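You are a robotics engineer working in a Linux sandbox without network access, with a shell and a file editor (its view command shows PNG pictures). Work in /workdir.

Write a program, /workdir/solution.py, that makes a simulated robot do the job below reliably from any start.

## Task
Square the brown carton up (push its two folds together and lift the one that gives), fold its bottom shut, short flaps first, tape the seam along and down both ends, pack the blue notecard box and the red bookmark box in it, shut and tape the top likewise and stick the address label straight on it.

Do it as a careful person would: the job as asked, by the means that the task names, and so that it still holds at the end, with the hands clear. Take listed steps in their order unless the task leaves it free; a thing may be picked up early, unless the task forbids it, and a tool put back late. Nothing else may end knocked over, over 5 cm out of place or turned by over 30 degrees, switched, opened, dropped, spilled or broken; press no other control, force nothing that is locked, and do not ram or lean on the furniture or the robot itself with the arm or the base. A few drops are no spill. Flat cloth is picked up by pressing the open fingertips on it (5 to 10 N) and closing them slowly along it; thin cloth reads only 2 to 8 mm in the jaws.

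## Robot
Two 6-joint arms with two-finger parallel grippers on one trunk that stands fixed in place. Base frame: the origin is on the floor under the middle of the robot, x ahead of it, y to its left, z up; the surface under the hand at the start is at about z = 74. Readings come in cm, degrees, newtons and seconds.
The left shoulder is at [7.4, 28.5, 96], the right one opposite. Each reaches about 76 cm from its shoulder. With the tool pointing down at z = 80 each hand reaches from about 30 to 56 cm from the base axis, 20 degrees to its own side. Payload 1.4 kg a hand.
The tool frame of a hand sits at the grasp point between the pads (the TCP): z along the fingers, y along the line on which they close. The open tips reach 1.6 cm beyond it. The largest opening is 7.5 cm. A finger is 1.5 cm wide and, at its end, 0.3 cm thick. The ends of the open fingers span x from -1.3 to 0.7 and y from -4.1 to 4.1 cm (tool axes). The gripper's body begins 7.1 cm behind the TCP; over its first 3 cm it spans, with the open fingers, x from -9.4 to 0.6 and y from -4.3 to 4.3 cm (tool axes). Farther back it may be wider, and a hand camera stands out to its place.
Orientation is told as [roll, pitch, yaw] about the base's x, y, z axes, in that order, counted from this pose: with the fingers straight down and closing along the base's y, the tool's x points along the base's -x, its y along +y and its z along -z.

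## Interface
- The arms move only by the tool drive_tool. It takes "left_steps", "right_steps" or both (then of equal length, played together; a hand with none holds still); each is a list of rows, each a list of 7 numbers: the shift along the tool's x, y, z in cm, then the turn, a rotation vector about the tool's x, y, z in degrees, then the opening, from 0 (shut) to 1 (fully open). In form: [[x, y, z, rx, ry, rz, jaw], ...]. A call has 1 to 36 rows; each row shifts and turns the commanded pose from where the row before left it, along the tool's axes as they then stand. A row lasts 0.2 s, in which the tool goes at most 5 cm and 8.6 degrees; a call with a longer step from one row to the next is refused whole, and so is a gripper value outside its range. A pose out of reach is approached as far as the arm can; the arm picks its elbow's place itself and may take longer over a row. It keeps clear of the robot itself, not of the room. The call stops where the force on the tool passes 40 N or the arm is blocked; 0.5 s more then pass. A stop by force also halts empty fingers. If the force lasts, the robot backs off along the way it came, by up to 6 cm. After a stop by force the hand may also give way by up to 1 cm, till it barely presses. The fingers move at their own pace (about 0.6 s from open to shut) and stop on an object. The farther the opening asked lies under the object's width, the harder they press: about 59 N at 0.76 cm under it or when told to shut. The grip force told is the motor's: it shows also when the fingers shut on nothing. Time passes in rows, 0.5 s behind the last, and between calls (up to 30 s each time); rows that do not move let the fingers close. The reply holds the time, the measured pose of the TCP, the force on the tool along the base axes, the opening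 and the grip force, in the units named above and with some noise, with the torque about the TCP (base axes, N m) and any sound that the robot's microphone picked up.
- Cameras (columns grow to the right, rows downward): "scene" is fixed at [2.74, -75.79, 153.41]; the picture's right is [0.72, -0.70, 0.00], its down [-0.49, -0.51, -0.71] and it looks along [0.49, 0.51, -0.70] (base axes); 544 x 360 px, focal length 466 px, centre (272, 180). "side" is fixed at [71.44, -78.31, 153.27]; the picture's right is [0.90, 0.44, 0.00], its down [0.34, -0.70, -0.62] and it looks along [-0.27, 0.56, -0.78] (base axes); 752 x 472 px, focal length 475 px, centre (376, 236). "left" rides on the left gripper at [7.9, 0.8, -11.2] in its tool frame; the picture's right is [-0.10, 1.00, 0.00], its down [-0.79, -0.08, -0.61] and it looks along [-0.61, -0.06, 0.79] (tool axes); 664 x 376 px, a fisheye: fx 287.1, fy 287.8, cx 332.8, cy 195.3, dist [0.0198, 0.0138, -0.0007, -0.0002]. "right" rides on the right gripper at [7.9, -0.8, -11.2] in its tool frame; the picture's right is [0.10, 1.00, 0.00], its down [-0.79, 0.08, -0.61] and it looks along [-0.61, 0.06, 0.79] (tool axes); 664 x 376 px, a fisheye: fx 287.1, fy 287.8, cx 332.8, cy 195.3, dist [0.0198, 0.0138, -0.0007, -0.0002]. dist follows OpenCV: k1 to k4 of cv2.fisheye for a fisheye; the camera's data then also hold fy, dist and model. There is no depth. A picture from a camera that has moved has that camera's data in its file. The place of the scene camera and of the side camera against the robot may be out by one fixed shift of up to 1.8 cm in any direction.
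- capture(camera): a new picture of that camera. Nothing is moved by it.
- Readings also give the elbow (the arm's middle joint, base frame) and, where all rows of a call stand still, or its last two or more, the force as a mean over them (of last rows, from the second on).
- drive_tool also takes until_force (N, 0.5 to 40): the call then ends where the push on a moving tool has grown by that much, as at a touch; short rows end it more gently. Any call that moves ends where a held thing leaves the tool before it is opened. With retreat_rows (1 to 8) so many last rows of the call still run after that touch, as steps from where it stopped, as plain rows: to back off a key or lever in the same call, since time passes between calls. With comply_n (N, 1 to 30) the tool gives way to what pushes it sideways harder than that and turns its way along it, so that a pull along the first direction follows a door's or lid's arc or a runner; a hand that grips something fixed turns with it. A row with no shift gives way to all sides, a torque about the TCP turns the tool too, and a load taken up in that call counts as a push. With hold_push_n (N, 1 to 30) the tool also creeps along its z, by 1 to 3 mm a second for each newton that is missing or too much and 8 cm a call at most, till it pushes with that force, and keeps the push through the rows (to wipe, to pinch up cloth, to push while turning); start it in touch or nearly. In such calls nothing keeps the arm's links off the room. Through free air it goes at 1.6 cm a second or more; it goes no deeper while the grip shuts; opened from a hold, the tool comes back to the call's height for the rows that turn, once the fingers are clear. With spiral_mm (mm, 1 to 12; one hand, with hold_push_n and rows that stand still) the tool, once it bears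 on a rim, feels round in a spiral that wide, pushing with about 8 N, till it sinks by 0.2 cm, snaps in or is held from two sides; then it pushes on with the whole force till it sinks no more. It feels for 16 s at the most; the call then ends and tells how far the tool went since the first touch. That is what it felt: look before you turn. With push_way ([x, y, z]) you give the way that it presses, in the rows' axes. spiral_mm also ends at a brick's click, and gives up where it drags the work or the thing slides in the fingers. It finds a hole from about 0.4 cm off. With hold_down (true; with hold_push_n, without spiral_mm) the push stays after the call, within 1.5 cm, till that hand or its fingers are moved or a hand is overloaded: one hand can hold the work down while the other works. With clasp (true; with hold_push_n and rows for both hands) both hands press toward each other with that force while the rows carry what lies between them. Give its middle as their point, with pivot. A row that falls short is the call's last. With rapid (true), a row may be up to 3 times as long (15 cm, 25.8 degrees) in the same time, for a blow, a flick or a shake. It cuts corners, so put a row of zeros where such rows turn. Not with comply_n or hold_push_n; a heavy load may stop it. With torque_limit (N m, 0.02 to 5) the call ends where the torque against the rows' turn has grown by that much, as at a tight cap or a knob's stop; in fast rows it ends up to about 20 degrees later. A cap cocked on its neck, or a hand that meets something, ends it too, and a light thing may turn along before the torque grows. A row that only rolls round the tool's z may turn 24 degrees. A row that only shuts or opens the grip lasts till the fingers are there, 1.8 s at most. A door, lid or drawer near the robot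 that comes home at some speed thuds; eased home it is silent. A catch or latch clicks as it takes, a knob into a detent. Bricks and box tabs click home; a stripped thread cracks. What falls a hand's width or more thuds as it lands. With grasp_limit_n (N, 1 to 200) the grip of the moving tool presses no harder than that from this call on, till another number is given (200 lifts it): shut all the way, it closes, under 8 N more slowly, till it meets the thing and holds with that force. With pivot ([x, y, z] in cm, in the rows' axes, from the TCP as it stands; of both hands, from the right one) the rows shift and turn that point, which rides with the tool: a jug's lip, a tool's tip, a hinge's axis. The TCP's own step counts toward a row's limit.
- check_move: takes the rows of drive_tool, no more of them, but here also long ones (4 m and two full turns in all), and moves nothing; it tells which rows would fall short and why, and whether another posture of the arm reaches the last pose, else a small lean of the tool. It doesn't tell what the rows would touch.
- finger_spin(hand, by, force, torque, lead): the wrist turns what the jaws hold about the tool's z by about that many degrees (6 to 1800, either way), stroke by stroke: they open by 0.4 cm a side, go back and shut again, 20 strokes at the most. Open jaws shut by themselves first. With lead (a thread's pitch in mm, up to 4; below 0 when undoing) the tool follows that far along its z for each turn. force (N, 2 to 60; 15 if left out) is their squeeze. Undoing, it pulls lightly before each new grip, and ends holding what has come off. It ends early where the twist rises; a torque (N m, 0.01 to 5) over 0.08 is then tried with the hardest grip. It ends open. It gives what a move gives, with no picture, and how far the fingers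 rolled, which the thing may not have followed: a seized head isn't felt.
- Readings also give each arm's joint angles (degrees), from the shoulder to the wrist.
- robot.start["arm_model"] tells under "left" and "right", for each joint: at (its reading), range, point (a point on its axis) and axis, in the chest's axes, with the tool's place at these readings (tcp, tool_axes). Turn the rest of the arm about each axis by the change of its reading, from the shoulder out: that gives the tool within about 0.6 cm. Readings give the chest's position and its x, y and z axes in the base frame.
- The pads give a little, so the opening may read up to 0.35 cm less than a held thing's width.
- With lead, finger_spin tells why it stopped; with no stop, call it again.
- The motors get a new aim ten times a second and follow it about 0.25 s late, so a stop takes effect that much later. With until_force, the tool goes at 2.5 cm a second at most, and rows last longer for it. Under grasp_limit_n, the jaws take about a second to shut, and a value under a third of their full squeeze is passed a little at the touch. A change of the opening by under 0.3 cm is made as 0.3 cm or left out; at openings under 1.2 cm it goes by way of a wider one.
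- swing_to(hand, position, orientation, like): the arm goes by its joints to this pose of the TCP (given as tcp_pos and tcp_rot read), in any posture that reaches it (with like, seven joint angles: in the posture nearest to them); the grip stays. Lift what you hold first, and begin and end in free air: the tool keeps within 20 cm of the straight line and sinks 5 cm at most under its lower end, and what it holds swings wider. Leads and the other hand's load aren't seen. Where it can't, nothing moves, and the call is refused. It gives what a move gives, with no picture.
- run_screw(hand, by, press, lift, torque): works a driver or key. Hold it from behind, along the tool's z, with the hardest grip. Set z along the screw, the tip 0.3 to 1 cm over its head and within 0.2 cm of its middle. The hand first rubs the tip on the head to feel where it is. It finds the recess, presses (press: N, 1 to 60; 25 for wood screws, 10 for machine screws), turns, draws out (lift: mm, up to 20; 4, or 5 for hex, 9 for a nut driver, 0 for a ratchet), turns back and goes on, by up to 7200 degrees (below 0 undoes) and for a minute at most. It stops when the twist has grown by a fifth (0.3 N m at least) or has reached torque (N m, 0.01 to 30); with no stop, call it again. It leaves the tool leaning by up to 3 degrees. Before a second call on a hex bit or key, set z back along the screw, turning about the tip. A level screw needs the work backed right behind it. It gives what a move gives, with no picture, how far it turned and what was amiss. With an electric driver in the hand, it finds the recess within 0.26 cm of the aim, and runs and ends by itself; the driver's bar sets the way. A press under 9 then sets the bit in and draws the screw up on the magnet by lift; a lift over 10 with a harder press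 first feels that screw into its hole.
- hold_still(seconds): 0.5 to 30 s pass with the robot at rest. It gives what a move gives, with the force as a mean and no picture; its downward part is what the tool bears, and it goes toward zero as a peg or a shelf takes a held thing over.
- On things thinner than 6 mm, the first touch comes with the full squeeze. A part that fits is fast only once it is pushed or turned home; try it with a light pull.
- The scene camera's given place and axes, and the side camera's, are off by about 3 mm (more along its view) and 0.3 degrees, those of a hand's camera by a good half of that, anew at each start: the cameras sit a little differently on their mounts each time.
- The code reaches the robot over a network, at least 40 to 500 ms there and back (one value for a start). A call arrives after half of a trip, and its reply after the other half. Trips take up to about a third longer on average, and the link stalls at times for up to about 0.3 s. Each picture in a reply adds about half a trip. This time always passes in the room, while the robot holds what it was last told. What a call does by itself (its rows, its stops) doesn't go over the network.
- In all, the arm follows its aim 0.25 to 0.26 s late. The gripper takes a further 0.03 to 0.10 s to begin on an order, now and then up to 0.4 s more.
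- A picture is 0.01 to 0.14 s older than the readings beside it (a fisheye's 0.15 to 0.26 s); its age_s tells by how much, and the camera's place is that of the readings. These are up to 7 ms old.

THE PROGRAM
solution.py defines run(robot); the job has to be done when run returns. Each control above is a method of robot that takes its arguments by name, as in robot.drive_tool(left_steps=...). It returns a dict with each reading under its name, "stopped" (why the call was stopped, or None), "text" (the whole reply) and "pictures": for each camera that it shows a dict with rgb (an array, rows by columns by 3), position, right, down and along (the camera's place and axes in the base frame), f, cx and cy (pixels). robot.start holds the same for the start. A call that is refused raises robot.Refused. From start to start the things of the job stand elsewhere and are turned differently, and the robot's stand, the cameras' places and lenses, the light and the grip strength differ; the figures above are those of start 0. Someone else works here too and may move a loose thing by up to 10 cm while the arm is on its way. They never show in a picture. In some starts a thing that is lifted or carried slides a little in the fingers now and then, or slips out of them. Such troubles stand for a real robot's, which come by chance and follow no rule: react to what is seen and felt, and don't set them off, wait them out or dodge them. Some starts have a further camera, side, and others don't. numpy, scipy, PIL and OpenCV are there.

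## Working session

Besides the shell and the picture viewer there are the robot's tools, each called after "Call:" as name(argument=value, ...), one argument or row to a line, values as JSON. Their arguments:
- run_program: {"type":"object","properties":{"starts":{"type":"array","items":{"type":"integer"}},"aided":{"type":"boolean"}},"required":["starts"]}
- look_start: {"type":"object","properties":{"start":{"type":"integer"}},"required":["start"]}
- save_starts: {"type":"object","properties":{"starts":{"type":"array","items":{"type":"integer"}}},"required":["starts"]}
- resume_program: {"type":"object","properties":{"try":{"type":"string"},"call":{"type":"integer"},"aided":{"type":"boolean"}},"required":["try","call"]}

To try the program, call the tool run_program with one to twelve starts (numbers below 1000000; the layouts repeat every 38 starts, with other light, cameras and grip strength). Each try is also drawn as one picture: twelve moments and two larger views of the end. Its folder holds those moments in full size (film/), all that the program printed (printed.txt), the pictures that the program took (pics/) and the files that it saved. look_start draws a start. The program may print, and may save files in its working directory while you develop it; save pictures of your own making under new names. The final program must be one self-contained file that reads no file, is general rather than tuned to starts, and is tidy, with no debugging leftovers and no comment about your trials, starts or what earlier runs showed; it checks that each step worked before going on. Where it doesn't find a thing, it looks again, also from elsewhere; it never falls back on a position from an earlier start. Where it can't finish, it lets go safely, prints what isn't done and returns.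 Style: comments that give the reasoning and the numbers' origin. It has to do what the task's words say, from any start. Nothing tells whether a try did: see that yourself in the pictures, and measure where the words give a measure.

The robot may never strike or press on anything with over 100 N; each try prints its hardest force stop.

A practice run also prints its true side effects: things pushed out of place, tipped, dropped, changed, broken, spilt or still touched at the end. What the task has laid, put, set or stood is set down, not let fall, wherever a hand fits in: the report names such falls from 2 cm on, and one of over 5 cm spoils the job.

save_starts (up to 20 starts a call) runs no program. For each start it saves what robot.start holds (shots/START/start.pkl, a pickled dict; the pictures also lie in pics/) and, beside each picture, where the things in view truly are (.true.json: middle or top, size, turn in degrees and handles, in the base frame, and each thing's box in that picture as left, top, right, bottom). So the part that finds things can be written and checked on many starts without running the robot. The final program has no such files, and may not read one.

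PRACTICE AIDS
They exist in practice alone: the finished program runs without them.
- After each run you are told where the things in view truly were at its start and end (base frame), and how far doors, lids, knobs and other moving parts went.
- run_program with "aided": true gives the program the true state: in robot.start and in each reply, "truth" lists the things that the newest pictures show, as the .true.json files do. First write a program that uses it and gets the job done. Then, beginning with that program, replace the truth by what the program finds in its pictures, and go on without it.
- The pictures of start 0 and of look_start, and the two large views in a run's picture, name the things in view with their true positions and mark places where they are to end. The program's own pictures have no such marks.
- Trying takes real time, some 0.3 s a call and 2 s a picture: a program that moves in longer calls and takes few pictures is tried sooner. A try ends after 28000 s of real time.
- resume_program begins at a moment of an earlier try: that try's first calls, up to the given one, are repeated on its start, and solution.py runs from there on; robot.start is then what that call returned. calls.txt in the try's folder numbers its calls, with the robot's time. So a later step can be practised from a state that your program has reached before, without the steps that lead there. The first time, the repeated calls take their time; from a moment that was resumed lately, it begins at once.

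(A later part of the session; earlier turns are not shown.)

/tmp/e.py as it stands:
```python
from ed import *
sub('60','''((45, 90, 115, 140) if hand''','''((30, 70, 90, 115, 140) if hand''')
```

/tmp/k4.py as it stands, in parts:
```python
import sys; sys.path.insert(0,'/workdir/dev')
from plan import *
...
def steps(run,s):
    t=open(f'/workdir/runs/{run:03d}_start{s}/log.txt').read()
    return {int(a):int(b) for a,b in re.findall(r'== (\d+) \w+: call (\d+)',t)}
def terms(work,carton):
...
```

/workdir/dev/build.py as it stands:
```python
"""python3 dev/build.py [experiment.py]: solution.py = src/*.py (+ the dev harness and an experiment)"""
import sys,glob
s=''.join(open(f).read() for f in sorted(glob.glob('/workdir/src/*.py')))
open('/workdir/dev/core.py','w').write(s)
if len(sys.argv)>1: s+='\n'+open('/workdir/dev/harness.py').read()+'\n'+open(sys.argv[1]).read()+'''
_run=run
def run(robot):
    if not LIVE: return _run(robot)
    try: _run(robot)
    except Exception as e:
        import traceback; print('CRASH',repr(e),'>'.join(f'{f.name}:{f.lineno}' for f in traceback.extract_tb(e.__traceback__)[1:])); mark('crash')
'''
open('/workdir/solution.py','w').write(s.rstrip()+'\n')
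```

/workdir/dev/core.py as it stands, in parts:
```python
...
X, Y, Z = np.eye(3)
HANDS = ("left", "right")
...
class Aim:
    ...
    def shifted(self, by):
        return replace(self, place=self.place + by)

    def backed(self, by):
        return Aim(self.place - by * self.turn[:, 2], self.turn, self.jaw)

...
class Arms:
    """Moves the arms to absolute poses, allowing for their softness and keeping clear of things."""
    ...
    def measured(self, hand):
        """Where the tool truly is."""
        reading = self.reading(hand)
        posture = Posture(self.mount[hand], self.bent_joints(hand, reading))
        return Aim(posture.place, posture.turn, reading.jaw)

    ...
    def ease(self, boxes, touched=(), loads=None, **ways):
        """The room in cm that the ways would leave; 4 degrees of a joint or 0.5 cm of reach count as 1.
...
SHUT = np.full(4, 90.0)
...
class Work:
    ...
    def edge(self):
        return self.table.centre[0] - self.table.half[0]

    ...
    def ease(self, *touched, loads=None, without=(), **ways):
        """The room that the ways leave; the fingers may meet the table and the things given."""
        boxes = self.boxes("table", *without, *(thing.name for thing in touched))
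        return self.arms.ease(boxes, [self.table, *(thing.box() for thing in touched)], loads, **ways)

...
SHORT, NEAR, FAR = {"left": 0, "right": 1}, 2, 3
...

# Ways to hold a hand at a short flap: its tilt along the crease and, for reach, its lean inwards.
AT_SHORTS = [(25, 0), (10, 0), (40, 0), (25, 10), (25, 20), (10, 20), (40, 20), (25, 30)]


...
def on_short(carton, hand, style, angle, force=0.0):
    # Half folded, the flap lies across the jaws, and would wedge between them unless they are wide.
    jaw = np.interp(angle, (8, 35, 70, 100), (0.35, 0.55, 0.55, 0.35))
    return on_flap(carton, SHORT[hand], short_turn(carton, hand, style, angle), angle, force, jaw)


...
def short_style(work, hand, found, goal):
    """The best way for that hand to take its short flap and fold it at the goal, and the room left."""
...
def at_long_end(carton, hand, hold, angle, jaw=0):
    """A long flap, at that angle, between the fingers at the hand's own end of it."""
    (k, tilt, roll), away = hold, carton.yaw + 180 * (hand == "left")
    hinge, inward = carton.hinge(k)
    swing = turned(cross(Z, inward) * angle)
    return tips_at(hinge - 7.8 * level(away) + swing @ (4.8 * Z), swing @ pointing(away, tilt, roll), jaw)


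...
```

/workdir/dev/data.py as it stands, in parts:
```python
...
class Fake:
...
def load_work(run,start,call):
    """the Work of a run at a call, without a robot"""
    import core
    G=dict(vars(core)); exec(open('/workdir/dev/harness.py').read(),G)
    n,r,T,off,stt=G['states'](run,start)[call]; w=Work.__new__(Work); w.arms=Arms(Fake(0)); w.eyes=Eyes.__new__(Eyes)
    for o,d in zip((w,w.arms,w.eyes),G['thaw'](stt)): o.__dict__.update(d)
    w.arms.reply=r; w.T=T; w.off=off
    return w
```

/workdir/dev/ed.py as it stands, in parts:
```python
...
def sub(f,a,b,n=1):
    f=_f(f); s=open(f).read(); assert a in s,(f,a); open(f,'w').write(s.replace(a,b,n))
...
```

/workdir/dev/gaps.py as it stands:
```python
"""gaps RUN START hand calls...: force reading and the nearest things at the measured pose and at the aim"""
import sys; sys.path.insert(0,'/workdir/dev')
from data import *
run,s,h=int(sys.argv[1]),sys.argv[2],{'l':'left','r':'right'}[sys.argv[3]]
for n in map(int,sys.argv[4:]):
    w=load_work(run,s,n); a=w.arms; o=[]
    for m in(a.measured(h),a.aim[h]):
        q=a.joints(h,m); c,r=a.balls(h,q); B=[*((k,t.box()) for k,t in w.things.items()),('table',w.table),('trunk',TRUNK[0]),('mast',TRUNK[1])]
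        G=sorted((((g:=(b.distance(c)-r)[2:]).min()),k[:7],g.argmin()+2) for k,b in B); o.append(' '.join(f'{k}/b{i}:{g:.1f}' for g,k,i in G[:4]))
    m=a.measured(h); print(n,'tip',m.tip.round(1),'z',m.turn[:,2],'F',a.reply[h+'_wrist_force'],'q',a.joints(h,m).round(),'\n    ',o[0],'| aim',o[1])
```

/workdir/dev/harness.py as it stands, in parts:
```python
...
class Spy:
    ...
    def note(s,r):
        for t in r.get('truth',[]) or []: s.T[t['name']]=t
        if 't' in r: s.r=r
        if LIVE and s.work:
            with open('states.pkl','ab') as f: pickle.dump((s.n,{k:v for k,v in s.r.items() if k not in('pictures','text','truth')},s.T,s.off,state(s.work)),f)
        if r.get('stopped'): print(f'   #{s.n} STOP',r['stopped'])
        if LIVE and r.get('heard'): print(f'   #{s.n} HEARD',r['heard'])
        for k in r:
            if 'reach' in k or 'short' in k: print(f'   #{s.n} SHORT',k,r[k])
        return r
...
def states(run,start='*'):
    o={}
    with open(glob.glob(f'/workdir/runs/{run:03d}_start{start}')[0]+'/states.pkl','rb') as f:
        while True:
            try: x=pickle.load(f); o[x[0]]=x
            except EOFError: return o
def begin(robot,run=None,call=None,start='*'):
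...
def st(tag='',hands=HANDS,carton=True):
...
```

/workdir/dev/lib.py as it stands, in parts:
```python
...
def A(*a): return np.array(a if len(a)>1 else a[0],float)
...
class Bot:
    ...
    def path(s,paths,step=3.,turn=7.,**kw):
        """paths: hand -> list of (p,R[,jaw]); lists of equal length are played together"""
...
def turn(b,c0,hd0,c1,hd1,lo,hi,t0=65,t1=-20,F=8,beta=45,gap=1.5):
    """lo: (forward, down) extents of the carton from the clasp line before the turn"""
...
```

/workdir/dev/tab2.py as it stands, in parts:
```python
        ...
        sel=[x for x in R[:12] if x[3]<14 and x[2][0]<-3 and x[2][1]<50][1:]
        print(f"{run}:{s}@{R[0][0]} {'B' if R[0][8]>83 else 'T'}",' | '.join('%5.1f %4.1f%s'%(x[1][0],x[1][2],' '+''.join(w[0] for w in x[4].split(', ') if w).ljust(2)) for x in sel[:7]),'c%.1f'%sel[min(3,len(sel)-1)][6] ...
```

```bash
cd /workdir && python3 dev/gaps.py 104 101 l 187 188 189 190 194; python3 dev/gaps.py 104 104 l 184 185 186 187;  python3 dev/gaps.py 104 108 l 209 210 211 212; cat x/e.py; grep -n "^def " dev/harness.py
```

```text
187 tip [ 42.7 -11.4  93.9] z [ 0.35 -0.12 -0.93] F [-4.0, 2.1, 3.8] q [-45.  51.  40.  72.   6. -89.] 
     carton/b38:-4.7 trunk/b2:16.1 mast/b2:19.0 table/b38:19.1 | aim carton/b38:-5.0 trunk/b2:16.1 mast/b2:19.1 table/b38:19.4
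188 tip [ 43.1 -11.7  92.2] z [ 0.35 -0.12 -0.93] F [-3.2, 2.1, 4.7] q [-45.  52.  43.  69.   7. -89.] 
     carton/b32:-5.6 trunk/b2:16.0 table/b38:17.5 mast/b2:19.0 | aim carton/b38:-5.7 trunk/b2:16.0 table/b38:17.6 label/b38:19.0
189 tip [ 43.  -11.5  92. ] z [ 0.38 -0.13 -0.92] F [-0.5, 1.1, 9.9] q [-46.  48.  51.  63.   8. -88.] 
     carton/b32:-5.9 trunk/b2:16.9 table/b38:17.4 mast/b2:18.7 | aim carton/b32:-7.6 table/b38:15.8 trunk/b2:16.6 label/b41:18.2
190 tip [ 43.1 -10.9  91.5] z [ 0.42 -0.12 -0.9 ] F [0.9, -3.0, 14.9] q [-46.  44.  58.  57.  10. -87.] 
     carton/b32:-6.3 table/b38:17.0 trunk/b2:17.7 label/b38:18.4 | aim carton/b32:-7.9 table/b38:14.1 trunk/b2:17.1 label/b41:17.2
194 tip [ 43.  -11.1  92.1] z [ 0.43 -0.14 -0.89] F [2.1, -3.5, 17.0] q [-46.  44.  58.  57.   9. -86.] 
     carton/b32:-5.8 table/b38:17.5 trunk/b2:17.8 mast/b2:18.5 | aim carton/b32:-7.9 table/b38:14.1 trunk/b2:17.1 label/b41:17.2
184 tip [ 37.3 -15.4  93.7] z [ 0.34 -0.15 -0.93] F [-2.3, 1.3, 4.2] q [-54.  49.  45.  67.  11. -93.] 
     carton/b38:-4.9 trunk/b2:16.5 mast/b2:17.0 label/b38:17.3 | aim carton/b38:-5.0 trunk/b2:16.5 mast/b2:17.1 label/b38:17.3
185 tip [ 37.5 -15.7  92.2] z [ 0.34 -0.15 -0.93] F [-1.6, 1.1, 4.9] q [-54.  49.  47.  65.  11. -94.] 
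     carton/b32:-5.5 trunk/b2:16.3 label/b38:16.6 mast/b2:17.0 | aim carton/b38:-5.7 trunk/b2:16.4 label/b38:16.4 mast/b2:17.1
186 tip [ 37.4 -15.4  92. ] z [ 0.37 -0.16 -0.92] F [-1.6, 1.5, 10.1] q [-55.  46.  54.  59.  12. -93.] 
     carton/b32:-5.9 trunk/b17:16.2 label/b38:16.5 mast/b2:16.9 | aim carton/b32:-7.6 label/b38:15.4 trunk/b17:15.5 table/b38:15.8
187 tip [ 37.4 -15.1  91.7] z [ 0.4  -0.17 -0.9 ] F [0.8, -3.7, 14.6] q [-55.  42.  61.  53.  13. -92.] 
     carton/b32:-6.1 trunk/b17:15.3 label/b38:16.0 mast/b2:16.8 | aim carton/b32:-7.9 trunk/b17:13.9 table/b38:14.1 label/b38:14.6
209 tip [ 42.1 -13.3  94.2] z [ 0.54  0.02 -0.84] F [-4.7, 5.0, 2.8] q [-54.  53.  37.  71.  27. -98.] 
     carton/b38:-4.6 label/b38:14.7 trunk/b2:15.4 label f/b38:15.6 | aim carton/b38:-4.9 label/b38:14.3 label f/b38:15.1 trunk/b2:15.7
210 tip [ 42.6 -13.6  92.8] z [ 0.53  0.03 -0.85] F [-3.4, 5.9, 5.9] q [-54.  56.  33.  72.  27. -98.] 
     carton/b38:-5.4 label/b38:13.8 trunk/b2:14.3 label f/b38:14.4 | aim carton/b38:-5.7 label/b38:13.1 label f/b38:13.7 trunk/b2:14.3
211 tip [ 41.7 -12.6  88.3] z [ 0.47  0.09 -0.88] F [-3.2, 3.0, 2.4] q [-54.  58.  38.  71.  26. -98.] 
     carton/b33:-7.4 label/b38:11.1 label f/b38:11.7 trunk/b2:13.8 | aim carton/b32:-7.6 label/b38:11.9 label f/b38:12.4 trunk/b2:14.1
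212 tip [ 41.8 -12.6  88. ] z [ 0.49  0.07 -0.87] F [1.7, -2.3, 4.9] q [-54.  54.  47.  64.  26. -98.] 
     carton/b33:-7.3 label/b38:10.9 label f/b38:11.5 table/b38:13.6 | aim carton/b32:-7.9 label/b38:10.9 label f/b38:11.3 table/b38:14.0
def run(robot):
    trace(); job(robot,94,166,29,4,4)
8:def freeze(o):
13:def thaw(o):
19:def state(w):
38:def states(run,start='*'):
44:def begin(robot,run=None,call=None,start='*'):
66:def mark(tag):
68:def cap(*cs):
71:def f1(v): return '['+' '.join(f'{x:.1f}' for x in v)+']'
73:def offset():
75:def tr(n):
78:def tframe():
83:def ang(n): return S.T['brown carton '+n]['now']
84:def st(tag='',hands=HANDS,carton=True):
93:def bel():
95:def push(h):
101:def trace(hands=HANDS):
109:def tapes(): print('  ',[{k:v for k,v in t.items() if k!='box'} for n,t in S.T.items() if 'tape' in n and n!='red tape gun'])
110:def why(w,*T,loads=None,without=(),**ways):
126:def gun():
132:def s2(tag=''):
135:def job(robot,run=None,call=None,start='*',first=0,last=99):
157:def verdict():
162:def truth():
```

```bash
cd /workdir && sed -n 44,72p dev/harness.py; sed -n 101,108p dev/harness.py; sed -n 135,170p dev/harness.py; cat x/full.py; cat > x/e.py <<'E'
def run(robot):
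    w=begin(robot,104,190,101); st()
    for c in('side','scene','right','left'): w.robot.capture(camera=c)
E
python3 dev/build.py x/e.py
```

```text
def begin(robot,run=None,call=None,start='*'):
    global S,ARMS,W
    if LIVE: sys.stdout=open('log.txt','w',buffering=1)
    S=Spy(robot)
    if LIVE and run is None and int(os.getcwd().split('start')[-1].split('/')[0]) in NOSIDE:
        S.start={**S.start,'pictures':{k:v for k,v in S.start['pictures'].items() if k!='side'}}; print('no side camera')
    if run is None: W=Work(S)
    else:
        S.n,r,T,S.off,stt=states(run,start)[call]; S.T={**T,**S.T}
        if not LIVE: robot.resume(r,thaw(stt)[1]['command']); S.start=S.r=robot.start
        W=Work.__new__(Work); W.robot=S; W.arms=Arms(S); W.eyes=Eyes.__new__(Eyes); W.eyes.robot,W.eyes.arms=S,W.arms
        for o,d in zip((W,W.arms,W.eyes),thaw(stt)): o.__dict__.update(d)
    S.work=W; ARMS=W.arms
    take=W.eyes.take
    def keep(c):
        v=take(c)
        if LIVE and W.table is not None:
            os.makedirs('views',exist_ok=True); d={k:x for k,x in vars(v).items() if k!='rgb'}; d['hidden']=np.packbits(v.hidden); d['rgb']=cv2.imencode('.png',v.rgb)[1]
            pickle.dump(d,open(f'views/{S.n:04d}_{c}.pkl','wb'))
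        return v
    Eyes.take_=getattr(Eyes,'take_',Eyes.take); take=lambda c:Eyes.take_(W.eyes,c); Eyes.take=lambda s,c:keep(c)
    return W
def mark(tag):
    S.note({}); print(f"== {tag}: call {S.n} t={S.r['t']:.0f} cpu={time.process_time():.0f}")
def cap(*cs):
    if not LIVE: return
    return [W.eyes.take(c) for c in cs if c in HANDS or c in W.eyes.fixed]
def f1(v): return '['+' '.join(f'{x:.1f}' for x in v)+']'
NAMES={'tape gun':'red tape gun','label':'address label'}
def trace(hands=HANDS):
    """log the state after every call of Arms.move"""
    Arms.move_=getattr(Arms,'move_',Arms.move)
    def move(s,*a,**k):
        r=Arms.move_(s,*a,**k)
        if hands and sys._getframe(1).f_code.co_name!='travel': st(sys._getframe(1).f_code.co_name[:8],[h for h in hands if h in k])
        return r
    Arms.move=move
def job(robot,run=None,call=None,start='*',first=0,last=99):
    """the steps first..last with marks"""
    w=begin(robot,run,call,start); inspect=Work.inspect; match=Work.match; M=[]
    def spy(s,*a,**k):
        M.clear(); r=inspect(s,*a,**k)
        if LIVE: print(f'   #{S.n} seen',f1(r.place),f'hd{r.yaw:.0f} c{r.corner:.0f}',r.upper.round().astype(int),f'm{M[-1]:.2f}'+('!'*(len(M)>3)),truth())
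        return r
    def spy2(s,*a): M.append(match(s,*a)); return M[-1]
    Work.inspect=spy; Work.match=spy2
    carry0=carry
    def carry1(work,hand,name,way):
        q=vec([work.arms.joints(hand,a) for a in way[1:]]); e=min(slack(q).min()/4,work.arms.clearance(hand,q,work.boxes(name)).min())
        if e<=0.5: print(f'> #{S.n} carry {name[:4]} by travel {e:.1f}',why(work,without=[name],**{hand:way[1:]}))
        carry0(work,hand,name,way)
    globals()['carry']=carry1
    for k,(what,step,*a) in enumerate(STEPS):
        if not first<=k<=last: continue
        try: persist(w,step,*a,tries=4 if LIVE else 1)
        except Failed as e: print(f'Not done {k} {what}: {e} #{S.n}'); break
        if k==0 and LIVE: offset()
        mark(f'{k} {step.__name__}')
    if last==99 and LIVE: free_hands(w); verdict()
def verdict():
    try:
        c,d,n,u=tframe(); t=S.T['address label']; d=d*np.sign(d@level(W.carton.yaw)); p=(vec(t['centre'])+S.off-c)@np.c_[d,np.cross(Z,d),Z]
        print('> label',f1(p),f"turn{wrap(t['yaw']-heading(d)+90,180):.1f} tilt{t['tilt']} z{t['foot_top_z']}")
    except KeyError as e: print('> no truth',e)
def truth():
    try: c,d,n,u=tframe()
    except KeyError: return ''
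    g=lambda n:f"{S.T.get('brown carton '+n,{}).get('now',np.nan):.0f}"
    return f"| {f1(c)} hd{heading(d):.0f} sh{g('left wall')} B:"+','.join(g(w+' bottom flap') for w in('left','right','front','back'))+' T:'+','.join(g(w+' top flap') for w in('left','right','front','back'))
NOSIDE=()
def run(robot): job(robot)
```

Call:
resume_program(
  try="104_start101",
  call=190,
  aided=true,
)

```text
start 101: the program ran to its end; ended at 379 s after 4 calls; force stops 0; side effects: order carton left bottom is still touched; order carton right bottom is still touched; order carton back bottom is still touched; picture: runs/105_start101/film.png
truly, at the start (base frame, cm): brown carton middle [51.7, -23.9, 74.2], turned -73.0 degrees; blue notecard box middle [42.7, -3.3, 75.6], turned 128.0 degrees; brown carton inside top [47.7, -25.1, 81.6], turned -73.0 degrees; red bookmark box middle [42.5, 15.9, 75.3], turned 171.0 degrees; address label middle [56.7, 7.4, 81.5], turned -66.0 degrees; brown carton left bottom flap middle [43.0, -23.1, 74.8], turned to 0.0 degrees (shut 90.0, open 0.0); brown carton front bottom flap middle [43.6, -26.4, 74.2], turned to 0.0 degrees (shut 90.0, open 0.0); brown carton left wall middle [50.8, -20.8, 74.8], turned to 2.0 degrees (shut 90.0, open 0.0); brown carton back bottom flap middle [47.7, -40.3, 75.1], turned to 0.0 degrees (shut 90.0, open 0.0); brown carton back wall middle [55.9, -37.8, 75.1], turned to 178.0 degrees (shut 90.0, open 0.0); brown carton left top flap middle [58.6, -18.5, 74.8], turned to 0.0 degrees (shut 90.0, open 0.0); brown carton front top flap middle [59.9, -21.5, 74.2], turned to 0.0 degrees (shut 90.0, open 0.0); teal stream sample card middle [55.1, 63.2, 75.7], turned -89.0 degrees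; brown carton back top flap middle [64.0, -35.4, 75.1], turned to 0.0 degrees (shut 90.0, open 0.0); pink blossom sample card middle [55.1, 71.0, 75.7], turned -90.0 degrees
truly, at the end (base frame, cm): brown carton middle [40.8, -19.9, 86.2], turned -44.0 degrees; blue notecard box middle [51.2, 22.1, 75.6], turned 173.0 degrees; brown carton inside top [46.0, -14.6, 90.4], turned -44.0 degrees; red bookmark box middle [42.4, 19.0, 75.3], turned 171.0 degrees; address label middle [56.7, 7.4, 81.5], turned -66.0 degrees; brown carton left bottom flap middle [41.0, -9.7, 90.6], turned to 90.0 degrees (shut 90.0, open 0.0); brown carton right bottom flap middle [53.6, -22.0, 94.3], turned to 0.4 degrees (shut 90.0, open 0.0); brown carton left wall middle [38.3, -7.1, 86.2], turned to 90.3 degrees (shut 90.0, open 0.0); brown carton back bottom flap middle [51.3, -9.0, 94.6], turned to -4.6 degrees (shut 90.0, open 0.0); brown carton front bottom flap middle [40.8, -19.9, 94.7], turned to 0.0 degrees (shut 90.0, open 0.0); brown carton right wall middle [53.6, -22.0, 86.2], turned to 90.3 degrees (shut 90.0, open 0.0); brown carton back wall middle [51.1, -9.2, 86.2], turned to 89.7 degrees (shut 90.0, open 0.0); brown carton left top flap middle [38.3, -7.2, 78.0], turned to 0.4 degrees (shut 90.0, open 0.0); brown carton back top flap middle [50.9, -9.4, 77.7], turned to 4.0 degrees (shut 90.0, open 0.0); brown carton front top flap middle [40.8, -20.0, 77.7], turned to 0.4 degrees (shut 90.0, open 0.0); brown carton right top flap middle [53.6, -22.1, 78.1], turned to 0.0 degrees (shut 90.0, open 0.0)
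truly, parts that move: brown carton left bottom flap turns from 90 (shut) to 0 (open) degrees: 0 at the start, -19 to 90 on the way, 90 at the end; brown carton front bottom flap turns from 90 (shut) to 0 (open) degrees: 0 at the start, 0 to 0 on the way, 0 at the end; brown carton left wall turns from 90 (shut) to 0 (open) degrees: 2 at the start, 2 to 99.7 on the way, 90.3 at the end; brown carton back bottom flap turns from 90 (shut) to 0 (open) degrees: 0 at the start, -14.9 to 0.5 on the way, -4.6 at the end; brown carton back wall turns from 90 (shut) to 0 (open) degrees: 178 at the start, 80.3 to 178 on the way, 89.7 at the end; brown carton left top flap turns from 90 (shut) to 0 (open) degrees: 0 at the start, 0 to 0.4 on the way, 0.4 at the end; brown carton front top flap turns from 90 (shut) to 0 (open) degrees: 0 at the start, 0 to 1.4 on the way, 0.4 at the end; brown carton back top flap turns from 90 (shut) to 0 (open) degrees: 0 at the start, 0 to 4 on the way, 4 at the end
```

```bash
cd /workdir && ls runs/105_start101/pics; python3 - <<'E'
import cv2,glob,numpy as np
f=sorted(glob.glob('/workdir/runs/105_start101/pics/*.png')); print(f)
o=[]
for p in f:
    im=cv2.imread(p)
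    if 'side' in p: im=cv2.resize(im[60:260,300:560],None,fx=3,fy=3,interpolation=cv2.INTER_CUBIC)
    elif 'scene' in p: im=cv2.resize(im[40:240,140:400],None,fx=3,fy=3,interpolation=cv2.INTER_CUBIC)
    else: im=cv2.resize(im,(780,442)); im=np.pad(im,((0,158),(0,0),(0,0)))
    o.append(im)
o=o[-4:]
cv2.imwrite('/workdir/v/a.png',np.vstack([np.hstack(o[:2]),np.hstack(o[2:])]))
E
```

```text
226_side.json
226_side.png
227_scene.json
227_scene.png
228_right.json
228_right.png
229_left.json
229_left.png
['/workdir/runs/105_start101/pics/226_side.png', '/workdir/runs/105_start101/pics/227_scene.png', '/workdir/runs/105_start101/pics/228_right.png', '/workdir/runs/105_start101/pics/229_left.png']
```

View /workdir/v/a.png

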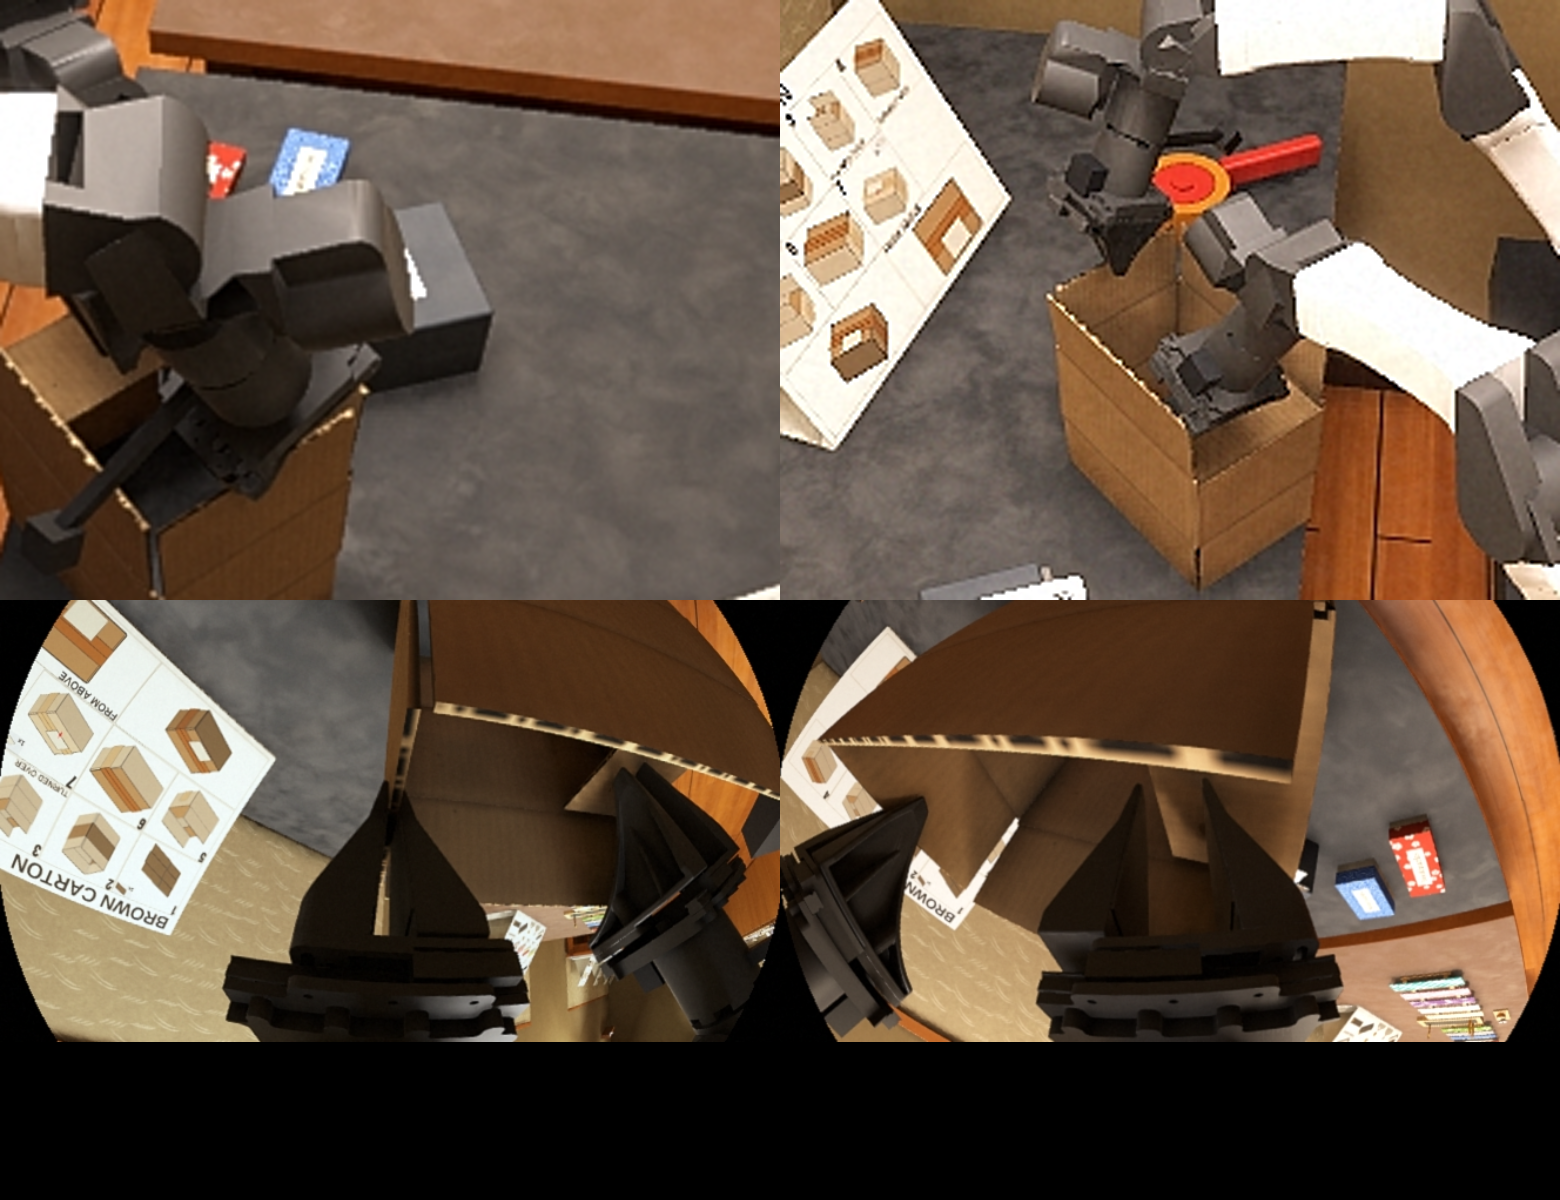

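```bash
cd /workdir && cat /tmp/k4.py | head -20; cat > /tmp/f3.py <<'E'
import sys,re,glob; sys.path.insert(0,'/workdir/dev')
from data import *
import core
G=dict(vars(core)); exec(open('/workdir/dev/harness.py').read(),G)
for d in sorted(glob.glob('/workdir/runs/*_start*/states.pkl')):
    run=int(d.split('/')[-2][:3]); s=d.split('/')[-2].split('start')[1]
    if run<96: continue
    log=open(d.replace('states.pkl','log.txt')).read(); M={int(a):int(b) for a,b in re.findall(r'== (\d+) \w+: call (\d+)',log)}
    try: X=G['states'](run,s)
    except Exception as e: continue
    o=f'{run}:{s}'
    for k in(5,12):
        if k-1 not in M: continue
        a,b=M[k-1],M.get(k,max(X)); best={}
        for n in range(a,b):
            if n not in X: continue
            _,r,T,off,stt=X[n]; th=G['thaw'](stt); A=Arms(Fake(0)); A.__dict__.update(th[1]); A.reply=r; c=th[0]['things']['carton']
            for h in HANDS:
                aim=A.aim[h]
                if aim.force[2]<-2 and aim.jaw and aim.jaw<0.4:
                    z=((A.measured(h).tip-c.place)@c.turn)[2]; t=np.degrees(np.arcsin(abs((aim.turn[:,2]@c.turn)[1])))
                    fl=[T.get('brown carton '+w+(' bottom' if k==5 else ' top')+' flap',{}).get('now',0) for w in('front','back')]
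                    p=best.get(h,(99,0,0,0)); best[h]=(min(p[0],z),t,p[2]+1,min(p[3],*fl))
        o+=' |'+''.join(f' {h[0]} t{v[1]:.0f} z{v[0]:.1f} n{v[2]} f{v[3]:.0f}' for h,v in sorted(best.items()))
    print(o,flush=True)
E
python3 /tmp/f3.py
```

```text
import sys; sys.path.insert(0,'/workdir/dev')
from plan import *
import re,glob
def steps(run,s):
    t=open(f'/workdir/runs/{run:03d}_start{s}/log.txt').read()
    return {int(a):int(b) for a,b in re.findall(r'== (\d+) \w+: call (\d+)',t)}
def terms(work,carton):
    arms, load = work.arms, TAPING.load(GUN)
    way = rolling(carton, TAPING, SECOND_HALF)
    gun_arm = arms.commanded_balls("right", way, load)
    handle_end = vec([aim.place + aim.turn @ load.balls[0, :3] for aim in way])
    hold,room=hold_for(work,carton)
    steady = steadying(carton, hold, HOLDING_FORCE)
    left = Posture(arms.mount["left"], arms.joints("left", steady))
    d=np.linalg.norm(handle_end - (0.85 * left.forearm_root + 0.15 * left.knuckle), axis=1)-10.4
    g=gap_between(arms.commanded_balls("left", [steady]), gun_arm)-5.2
    return f'{carton.place[:2].round(1)} {carton.yaw:.0f} {hold} {room:.1f} elbow {g.min():.1f} handle {d.min():.1f} reach {next(rooms_to_tape(work,carton)):.1f}'
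if __name__=='__main__':
  for s in sys.argv[2:]:
    run=int(sys.argv[1]); st=steps(run,s)
96:29 |
97:38 | l t10 z1.4 n3 f-13 r t25 z1.1 n3 f-1
97:41 | l t25 z1.6 n3 f-8 r t25 z1.3 n3 f-1 | l t25 z1.4 n3 f-2 r t25 z1.0 n3 f0
97:45 | l t25 z1.5 n3 f-4 r t25 z1.3 n3 f-1
97:46 | l t25 z1.6 n3 f-4 r t25 z1.1 n3 f-1 | l t25 z1.4 n3 f-4 r t25 z1.1 n3 f-0
97:50 | l t25 z1.8 n3 f-3 r t25 z0.9 n3 f-2 | l t25 z1.3 n3 f-3 r t25 z0.9 n3 f0
97:51 | l t10 z5.5 n2 f-5
97:55 | l t25 z1.5 n3 f-7 r t25 z1.3 n3 f-1 | l t25 z1.2 n3 f-10 r t25 z1.2 n3 f-1
97:67 | l t25 z1.9 n3 f-8 r t25 z1.1 n3 f-2 | l t25 z1.3 n3 f-4 r t25 z1.0 n3 f-0
98:38 | l t25 z1.5 n3 f-8 r t25 z1.3 n3 f-1 | l t25 z1.4 n3 f-3 r t25 z1.0 n3 f0
98:40 | l t25 z1.5 n3 f-2 r t25 z1.3 n3 f-1 | l t25 z1.3 n3 f-3 r t25 z1.2 n3 f-0
98:42
98:44 | l t25 z1.5 n3 f-8 r t25 z1.3 n3 f-1 | l t25 z1.2 n3 f-3 r t25 z1.2 n3 f-0
98:45 | l t10 z1.3 n3 f-13 r t25 z1.2 n3 f-1
98:47 | l t25 z1.5 n3 f-8 r t25 z1.4 n3 f-1 | l t25 z1.2 n3 f-4 r t25 z1.2 n3 f-0
98:49 | l t25 z1.4 n3 f-8 r t25 z1.3 n3 f-1
98:51 | l t25 z1.6 n3 f-8 r t25 z1.1 n3 f-1 | l t25 z1.3 n3 f-10 r t25 z1.0 n3 f-1
98:53 | l t25 z1.5 n3 f-3 r t25 z1.4 n3 f-1 | l t25 z1.3 n3 f-3 r t25 z1.0 n3 f-0
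98:67 | l t25 z1.5 n3 f-8 r t25 z1.3 n3 f-1 | l t25 z1.3 n3 f-3 r t25 z1.2 n3 f-0
99:10 | l t25 z1.6 n3 f-8 r t25 z1.2 n3 f-1 | l t25 z1.4 n3 f-3 r t25 z1.1 n3 f-0
99:14 | l t25 z1.6 n3 f-3 r t25 z1.2 n3 f-1 | l t25 z1.3 n3 f-3 r t25 z1.0 n3 f0
99:16 | l t25 z1.6 n3 f-8 r t25 z1.3 n3 f-1 | l t25 z1.2 n3 f-3 r t25 z1.1 n3 f-0
99:18 | l t25 z1.5 n3 f-8 r t25 z1.2 n3 f-1 | l t25 z1.4 n3 f-3 r t25 z1.1 n3 f-0
99:19 | l t25 z1.4 n3 f-3 r t25 z1.1 n3 f-1 | l t25 z1.2 n3 f-3 r t25 z0.9 n3 f-0
99:20 | l t25 z1.4 n3 f-9 r t25 z1.2 n3 f-1 | l t25 z1.3 n3 f-3 r t25 z1.0 n3 f-0
99:21 | l t25 z1.5 n3 f-2 r t25 z1.2 n3 f-1 | l t25 z1.4 n3 f-3 r t25 z1.0 n3 f0
99:22 | l t25 z1.5 n3 f-2 r t25 z1.1 n3 f-1 | l t25 z1.4 n3 f-3 r t25 z1.1 n3 f-0
99:42 | l t25 z1.5 n3 f-8 r t25 z1.5 n3 f-1 | l t25 z1.3 n3 f-3 r t25 z1.2 n3 f-0
99:49 | l t25 z1.4 n3 f-8 r t25 z1.2 n3 f-1 | l t25 z1.2 n3 f-3 r t25 z1.1 n3 f-0
99:53 | l t25 z1.6 n3 f-3 r t25 z1.3 n3 f-1 | l t25 z1.3 n3 f-3 r t25 z1.3 n3 f0
99:83 | l t25 z1.4 n3 f-4 r t25 z1.1 n3 f-1 | l t10 z1.0 n3 f-5 r t25 z1.2 n3 f-0
100:23 | l t25 z1.5 n3 f-8 r t25 z1.2 n3 f-1 | l t25 z1.4 n3 f-3 r t25 z1.0 n3 f0
100:24 | l t25 z1.6 n3 f-3 r t25 z1.1 n3 f-0
100:25 | l t25 z1.6 n3 f-3 r t25 z1.1 n3 f-1 | l t25 z1.1 n3 f-2 r t25 z1.0 n3 f0
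100:26 | l t25 z1.5 n3 f-9 r t25 z1.3 n3 f-2 | l t25 z1.2 n3 f-3 r t25 z1.2 n3 f-0
100:27 | l t25 z1.5 n3 f-7 r t25 z1.5 n3 f-1 | l t25 z1.2 n3 f-1 r t25 z1.2 n3 f0
100:28 | l t25 z1.5 n3 f-8 r t25 z1.2 n3 f-1 | l t25 z1.3 n3 f-10 r t25 z1.4 n3 f-1
100:30 | l t25 z1.5 n3 f-8 r t25 z1.3 n3 f-1 | l t25 z1.1 n3 f-4 r t25 z1.1 n3 f-0
100:31 | l t25 z1.6 n3 f-3 r t25 z1.1 n3 f-1 | l t25 z1.4 n3 f-4 r t25 z1.1 n3 f-1
100:34 | l t25 z1.9 n3 f-2 r t25 z1.3 n3 f-2 | l t25 z1.3 n3 f-4 r t25 z1.1 n3 f-1
100:35 | l t25 z1.6 n3 f-8 r t25 z1.2 n3 f-1 | l t25 z1.3 n3 f-1 r t25 z1.2 n3 f0
100:36 | l t25 z1.4 n3 f-9 r t25 z1.3 n3 f-1 | l t25 z1.3 n3 f-10 r t25 z1.2 n3 f-0
100:37 | l t25 z1.5 n3 f-8 r t25 z1.3 n3 f-1 | l t25 z1.2 n3 f-3 r t25 z1.1 n3 f-0
101:0
101:10 | l t25 z1.6 n3 f-4 r t25 z1.2 n3 f-1 | l t25 z1.4 n3 f-3 r t25 z1.1 n3 f-0
101:12 | l t25 z1.4 n3 f-2 r t25 z1.1 n3 f-1 | l t25 z1.2 n3 f-3 r t25 z1.0 n3 f0
101:21 | l t25 z1.5 n3 f-2 r t25 z1.1 n3 f-1
101:24 | l t25 z1.7 n3 f-3 r t25 z1.0 n3 f-1 | l t25 z1.3 n3 f-4 r t25 z0.8 n3 f-0
101:25 | l t25 z1.5 n3 f-3 r t25 z1.2 n3 f-1
101:29 | l t25 z1.3 n3 f-8 r t25 z1.2 n3 f-1 | l t25 z1.3 n3 f-3 r t25 z1.0 n3 f-0
101:31 | l t25 z1.5 n3 f-2 r t25 z1.2 n3 f-1 | l t25 z1.5 n3 f-3 r t25 z1.1 n3 f-1
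101:32 | l t25 z1.4 n3 f-8 r t25 z1.3 n3 f-1
101:35 | l t25 z1.6 n3 f-8 r t25 z1.3 n3 f-1 | l t25 z1.2 n3 f-3 r t25 z1.1 n3 f-0
101:36 | l t25 z1.4 n3 f-8 r t25 z1.3 n3 f-1 | l t25 z1.3 n3 f-4 r t25 z1.1 n3 f-1
101:5 | l t25 z1.5 n3 f-9 r t25 z1.1 n3 f-1 | l t25 z1.2 n3 f-4 r t25 z1.0 n3 f-1
102:0 | l t10 z1.1 n3 f-13 r t25 z1.4 n3 f-1
102:10 | l t25 z1.5 n3 f-8 r t25 z1.5 n3 f-1 | l t25 z1.4 n3 f-3 r t25 z1.1 n3 f-1
102:12
102:13 | l t25 z1.5 n3 f-8 r t25 z1.1 n3 f-1 | l t25 z1.2 n3 f-8 r t24 z0.8 n3 f-8
102:24 | l t25 z1.7 n3 f-3 r t25 z1.1 n3 f-1 | l t25 z1.4 n3 f-3 r t25 z0.9 n3 f-0
102:25 | l t25 z1.6 n3 f-4 r t25 z1.2 n3 f-1 | l t25 z1.2 n3 f-4 r t25 z1.0 n3 f0
102:32 | l t25 z1.5 n3 f-2 r t25 z1.2 n3 f-1 | l t25 z1.4 n3 f-3 r t25 z1.0 n3 f0
102:48 | l t25 z1.7 n3 f-8 r t25 z1.1 n3 f-1 | l t25 z1.4 n3 f-3 r t25 z1.0 n3 f-0
102:59 | l t25 z1.5 n3 f-3 r t25 z1.2 n3 f-1 | l t25 z1.2 n3 f-3 r t25 z1.1 n3 f-0
102:7 | l t25 z1.5 n3 f-4 r t25 z1.3 n3 f-1 | l t10 z1.1 n3 f-3 r t25 z1.0 n3 f-0
104:101 | l t10 z5.3 n6 f-5
104:104 | l t10 z5.4 n6 f-5
104:108 | l t25 z1.5 n3 f-2 r t25 z1.0 n3 f-0 | l t25 z1.3 n3 f-2 r t25 z0.9 n3 f0
105:101
```

```bash
cd /workdir && PYTHONPATH=dev python3 - <<'E'
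from ed import *
sub('65','''# Ways to hold a hand at a short flap: its tilt along the crease and, for reach, its lean inwards.
AT_SHORTS = [(25, 0), (10, 0), (40, 0), (25, 10), (25, 20), (10, 20), (40, 20), (25, 30)]''',
'''# Ways to hold a hand at a short flap: its tilt along the crease and, for reach, its lean inwards.
# The fingers' base is 9.4 cm wide on one side: with less tilt it would land on the far flap's edge.
AT_SHORTS = [(tilt, lean) for lean in (0, 10, 20, 30) for tilt in (25, 18)]''')
E
python3 dev/build.py x/full.py; cat src/75_turn.py; cat > /tmp/f4.py <<'E'
import sys; sys.path.insert(0,'/workdir/dev')
from data import *
for run,s,n in((104,'101',215),(104,'104',212)):
    w=load_work(run,s,n); c=w.carton; print(c.place,c.yaw,c.upper)
    for st in AT_SHORTS:
        way=[on_short(c,'left',st,a) for a in(c.upper[0]-10,70,137)]; P=[way[0].shifted(5*Z),*way]
        print(st,[round(w.ease(replace(c,upper=SHUT),left=a),1) for a in P],end='; ')
    style,room=short_style(w,'left',c,c); print('\n',style,room)
    way=[on_short(c,'left',style,a) for a in(c.upper[0]-10,70,137)]; P=[way[0].shifted(5*Z),*way]
    for hold in product((FAR, NEAR), (15, 35, 65, 55, 75), (0, 180)):
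        on=at_long_end(c,'right',hold,c.upper[hold[0]],0.7); A=[on.backed(3).shifted(2*Z),on]
        print(hold,round(w.ease(replace(c,upper=SHUT),right=A),1),round(min(w.ease(replace(c,upper=SHUT),right=a,left=P) for a in A),1),end='; ')
    print()
E
python3 /tmp/f4.py
```

```text
# ---------------------------------------------------------------- turning the carton over

# Ways to set a hand against an end wall: its slant off the wall's normal, the side that it comes
# from (0: the shut end, 90: the near long wall), and its roll. In all, the idle finger clears the carton.
CLASPS = [(*way, roll) for way in ((40, 60), (40, 75), (40, 45), (50, 60), (50, 75), (30, 60), (30, 75), (30, 45),
                                   (30, 20), (30, 0), (40, 0), (60, 60), (60, 75)) for roll in (90, 270)]
# The wrists follow the tipping carton only this far. The table then turns it on between the pads.
FOLLOWED = 60


def clasping(carton, hand, style, force=0.0, off=0.0):
    """Only the pads have much friction, so the open jaws straddle the corner and one pad's edge presses."""
    (slant, around, roll), (d, n, u) = style, carton.turn.T
    around += max(0, np.degrees(np.arccos(min(1, u[2]))) - FOLLOWED)
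    out, whence = d if hand == "left" else -d, u * cos(around) + n * sin(around)
    turn = axes(-out * cos(slant) - whence * sin(slant), whence) @ turned(Z * roll)
    pad = -np.sign(whence @ turn[:, 1]) * OPENING / 2 * Y
    point = carton.place + (4 if slant < 55 else 5) * n + out * ((LENGTH + CARD) / 2 + off)
    return replace(tips_at(point - turn @ pad, turn, 1, -force * out), contact=TIP + pad)


def at_foot(tube, hand, style, force=0.0, off=0.0):
    """Shut fingertips low against a short wall, clear of it if it overhangs, and of the table, on which they would jam."""
    (slant, roll), side = style, 1 if hand == "left" else -1
    out, tilt = side * level(tube.yaw), 38 + max(0, side * (tube.corner - 90))
    point = tube.walls()[0][3] + out * (LENGTH / 2 + off) + 1.5 * Z
    return tips_at(point, pointing(heading(-out) + slant, tilt, roll), 0, -force * out)


def clasp_style(work, hand, poses):
    """The best way for that hand to press on the carton, as a function like the two above, and the room left."""
    def rate(style):
        way = [style(pose) for pose in poses]
        ends = [style(pose, off=2.5) for pose in (poses[0], poses[-1])]
        return min(work.ease(without=["carton"], **{hand: way + ends}), work.ease(poses[0], **{hand: way[0]}))

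    # Unless an end is shut, a squeeze anywhere but at the foot would shear the lying tube.
    firm = max(*poses[0].upper, *poses[0].lower) > 65
    pressing, styles = (clasping, CLASPS) if firm else (at_foot, [(0, 90), (0, -90), (-25, 90), (25, -90)])
    return roomiest((partial(pressing, hand=hand, style=style) for style in styles), rate)


def rooms_to_clasp(work, poses):
    yield work.passage(poses)
    for hand in HANDS[::-1]:
        yield clasp_style(work, hand, poses)[1]


def clasp(work, poses):
    """Take the carton between both hands through the poses."""
    arms, styles = work.arms, {hand: clasp_style(work, hand, poses)[0] for hand in HANDS}

    def both(carton, force=0.0, off=0.0):
        return {hand: styles[hand](carton, force=force, off=off) for hand in HANDS}

    work.travel(**both(poses[0], 0, 2.5))
    # It weighs 1 N; 8 N gives friction to spare and leaves the walls flat.
    arms.move(step=1, **together([both(poses[0], force) for force in (0, 8)]))
    arms.move(step=1, turn=3, **together([both(pose, 8) for pose in poses]))
    arms.move(step=1, **together([both(poses[-1]), both(poses[-1], 0, 2.5)]))
    work.note(poses[-1])


def laying(standing):
    """The carton on its way from standing on its open flaps to lying with them towards the robot.

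    It is turned in the air, set on the far flap's edge, and laid over that edge.
    """
    way = [standing]
    for angle, away, clear in ((0, 0, 1.5), (15, 0, 1.5), (30, -1, 1.5), (45, -2, 1.5), (FOLLOWED, -3, 0.5),
                               (70, -1, 0), (80, 1, 0), (90, 3, -0.2)):
        pose = tipped(standing.place + away * level(standing.yaw - 90), standing.yaw, angle - 90, 90)
        way.append(replace(pose, upper=SHUT,
                           place=pose.place + (TABLE + clear - np.concatenate(replace(pose, upper=SHUT).parts())[:, 2].min()) * Z))
    return way


def slide(work, what, spots, rate):
    """Slide the carton between both hands to the nearest of the spots that suits."""
    def rooms_at(place):
        yield work.over_table(place.box().corners()) + 3
        yield work.gap_round(place) + 1
        yield from rate(place)
        yield from (room + 0.5 for room in rooms_to_clasp(work, sliding(work.carton, place)))

    clasp(work, sliding(work.carton, choose_place(what, work.carton, spots, rooms_at)))
    work.inspect()


def lay_down(work):
    """Slide the carton to where both hands can tip it over and one can then raise it, and tip it."""
    def rate(standing):
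        way = laying(standing)
        yield from rooms_to_clasp(work, way)
        yield room_to_pinch(work, way[-1])

    for enough in (1.5, 0.5):
        if least(rate(work.carton)) < enough:
            slide(work, "tip the carton over", product(work.edge + np.arange(9, 28, 3), range(-22, 0, 4), (95, 85, 105)), rate)
    standing = work.carton
    clasp(work, laying(standing))
    check(work.inspect(otherwise=[standing]).turn[2, 1] > 0.9, "the carton has not tipped over")
[ 45.99 -14.24  86.2 ] 134.02862409965022 [26.47  0.    0.    0.  ]
(25, 0) [np.float64(-10.4), np.float64(-9.3), np.float64(-5.9), np.float64(4.2)]; (18, 0) [np.float64(-10.1), np.float64(-9.0), np.float64(-5.7), np.float64(4.6)]; (25, 10) [np.float64(-8.8), np.float64(-7.7), np.float64(-5.4), np.float64(4.2)]; (18, 10) [np.float64(-8.5), np.float64(-7.4), np.float64(-5.4), np.float64(4.6)]; (25, 20) [np.float64(-5.8), np.float64(4.0), np.float64(1.5), np.float64(4.2)]; (18, 20) [np.float64(0.2), np.float64(4.6), np.float64(2.2), np.float64(4.6)]; (25, 30) [np.float64(5.3), np.float64(5.6), np.float64(4.1), np.float64(4.2)]; (18, 30) [np.float64(5.8), np.float64(6.4), np.float64(4.9), np.float64(4.6)]; 
 (18, 20) 2.5836003827553995
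(3, 15, 0) -11.3 -11.3; (3, 15, 180) -10.7 -10.7; (3, 35, 0) -13.9 -13.9; (3, 35, 180) -13.1 -13.1; (3, 65, 0) -19.5 -19.5; (3, 65, 180) -18.1 -18.1; (3, 55, 0) -17.4 -17.4; (3, 55, 180) -16.2 -16.2; (3, 75, 0) -21.9 -21.9; (3, 75, 180) -20.2 -20.2; (2, 15, 0) -10.6 -10.6; (2, 15, 180) -12.5 -12.5; (2, 35, 0) -16.2 -16.2; (2, 35, 180) -14.9 -14.9; (2, 65, 0) -21.2 -21.2; (2, 65, 180) -19.3 -19.3; (2, 55, 0) -19.4 -19.4; (2, 55, 180) -17.7 -17.7; (2, 75, 0) -23.0 -23.0; (2, 75, 180) -21.0 -21.0; 
[ 40.16 -18.4   86.2 ] 129.3369570876482 [28.39  0.    0.    0.  ]
(25, 0) [np.float64(-9.9), np.float64(-8.9), np.float64(-5.6), np.float64(4.2)]; (18, 0) [np.float64(-9.6), np.float64(-8.5), np.float64(-5.3), np.float64(4.6)]; (25, 10) [np.float64(-8.4), np.float64(-7.3), np.float64(-5.3), np.float64(4.2)]; (18, 10) [np.float64(-8.0), np.float64(-6.9), np.float64(0.2), np.float64(4.6)]; (25, 20) [np.float64(-5.9), np.float64(4.2), np.float64(1.8), np.float64(4.2)]; (18, 20) [np.float64(0.8), np.float64(5.1), np.float64(2.8), np.float64(4.6)]; (25, 30) [np.float64(4.3), np.float64(4.3), np.float64(4.4), np.float64(4.2)]; (18, 30) [np.float64(5.2), np.float64(5.2), np.float64(5.3), np.float64(4.6)]; 
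 (25, 20) 2.256523942041472
(3, 15, 0) -11.8 -11.8; (3, 15, 180) -11.1 -11.1; (3, 35, 0) -14.3 -14.3; (3, 35, 180) -13.4 -13.4; (3, 65, 0) -19.7 -19.7; (3, 65, 180) -18.1 -18.1; (3, 55, 0) -17.7 -17.7; (3, 55, 180) -16.3 -16.3; (3, 75, 0) -21.9 -21.9; (3, 75, 180) -20.0 -20.0; (2, 15, 0) -8.8 -8.8; (2, 15, 180) -8.2 -8.2; (2, 35, 0) -12.6 -12.6; (2, 35, 180) -14.7 -14.7; (2, 65, 0) -21.6 -21.6; (2, 65, 180) -19.4 -19.4; (2, 55, 0) -20.0 -20.0; (2, 55, 180) -18.0 -18.0; (2, 75, 0) -23.2 -23.2; (2, 75, 180) -20.9 -20.9; 
```

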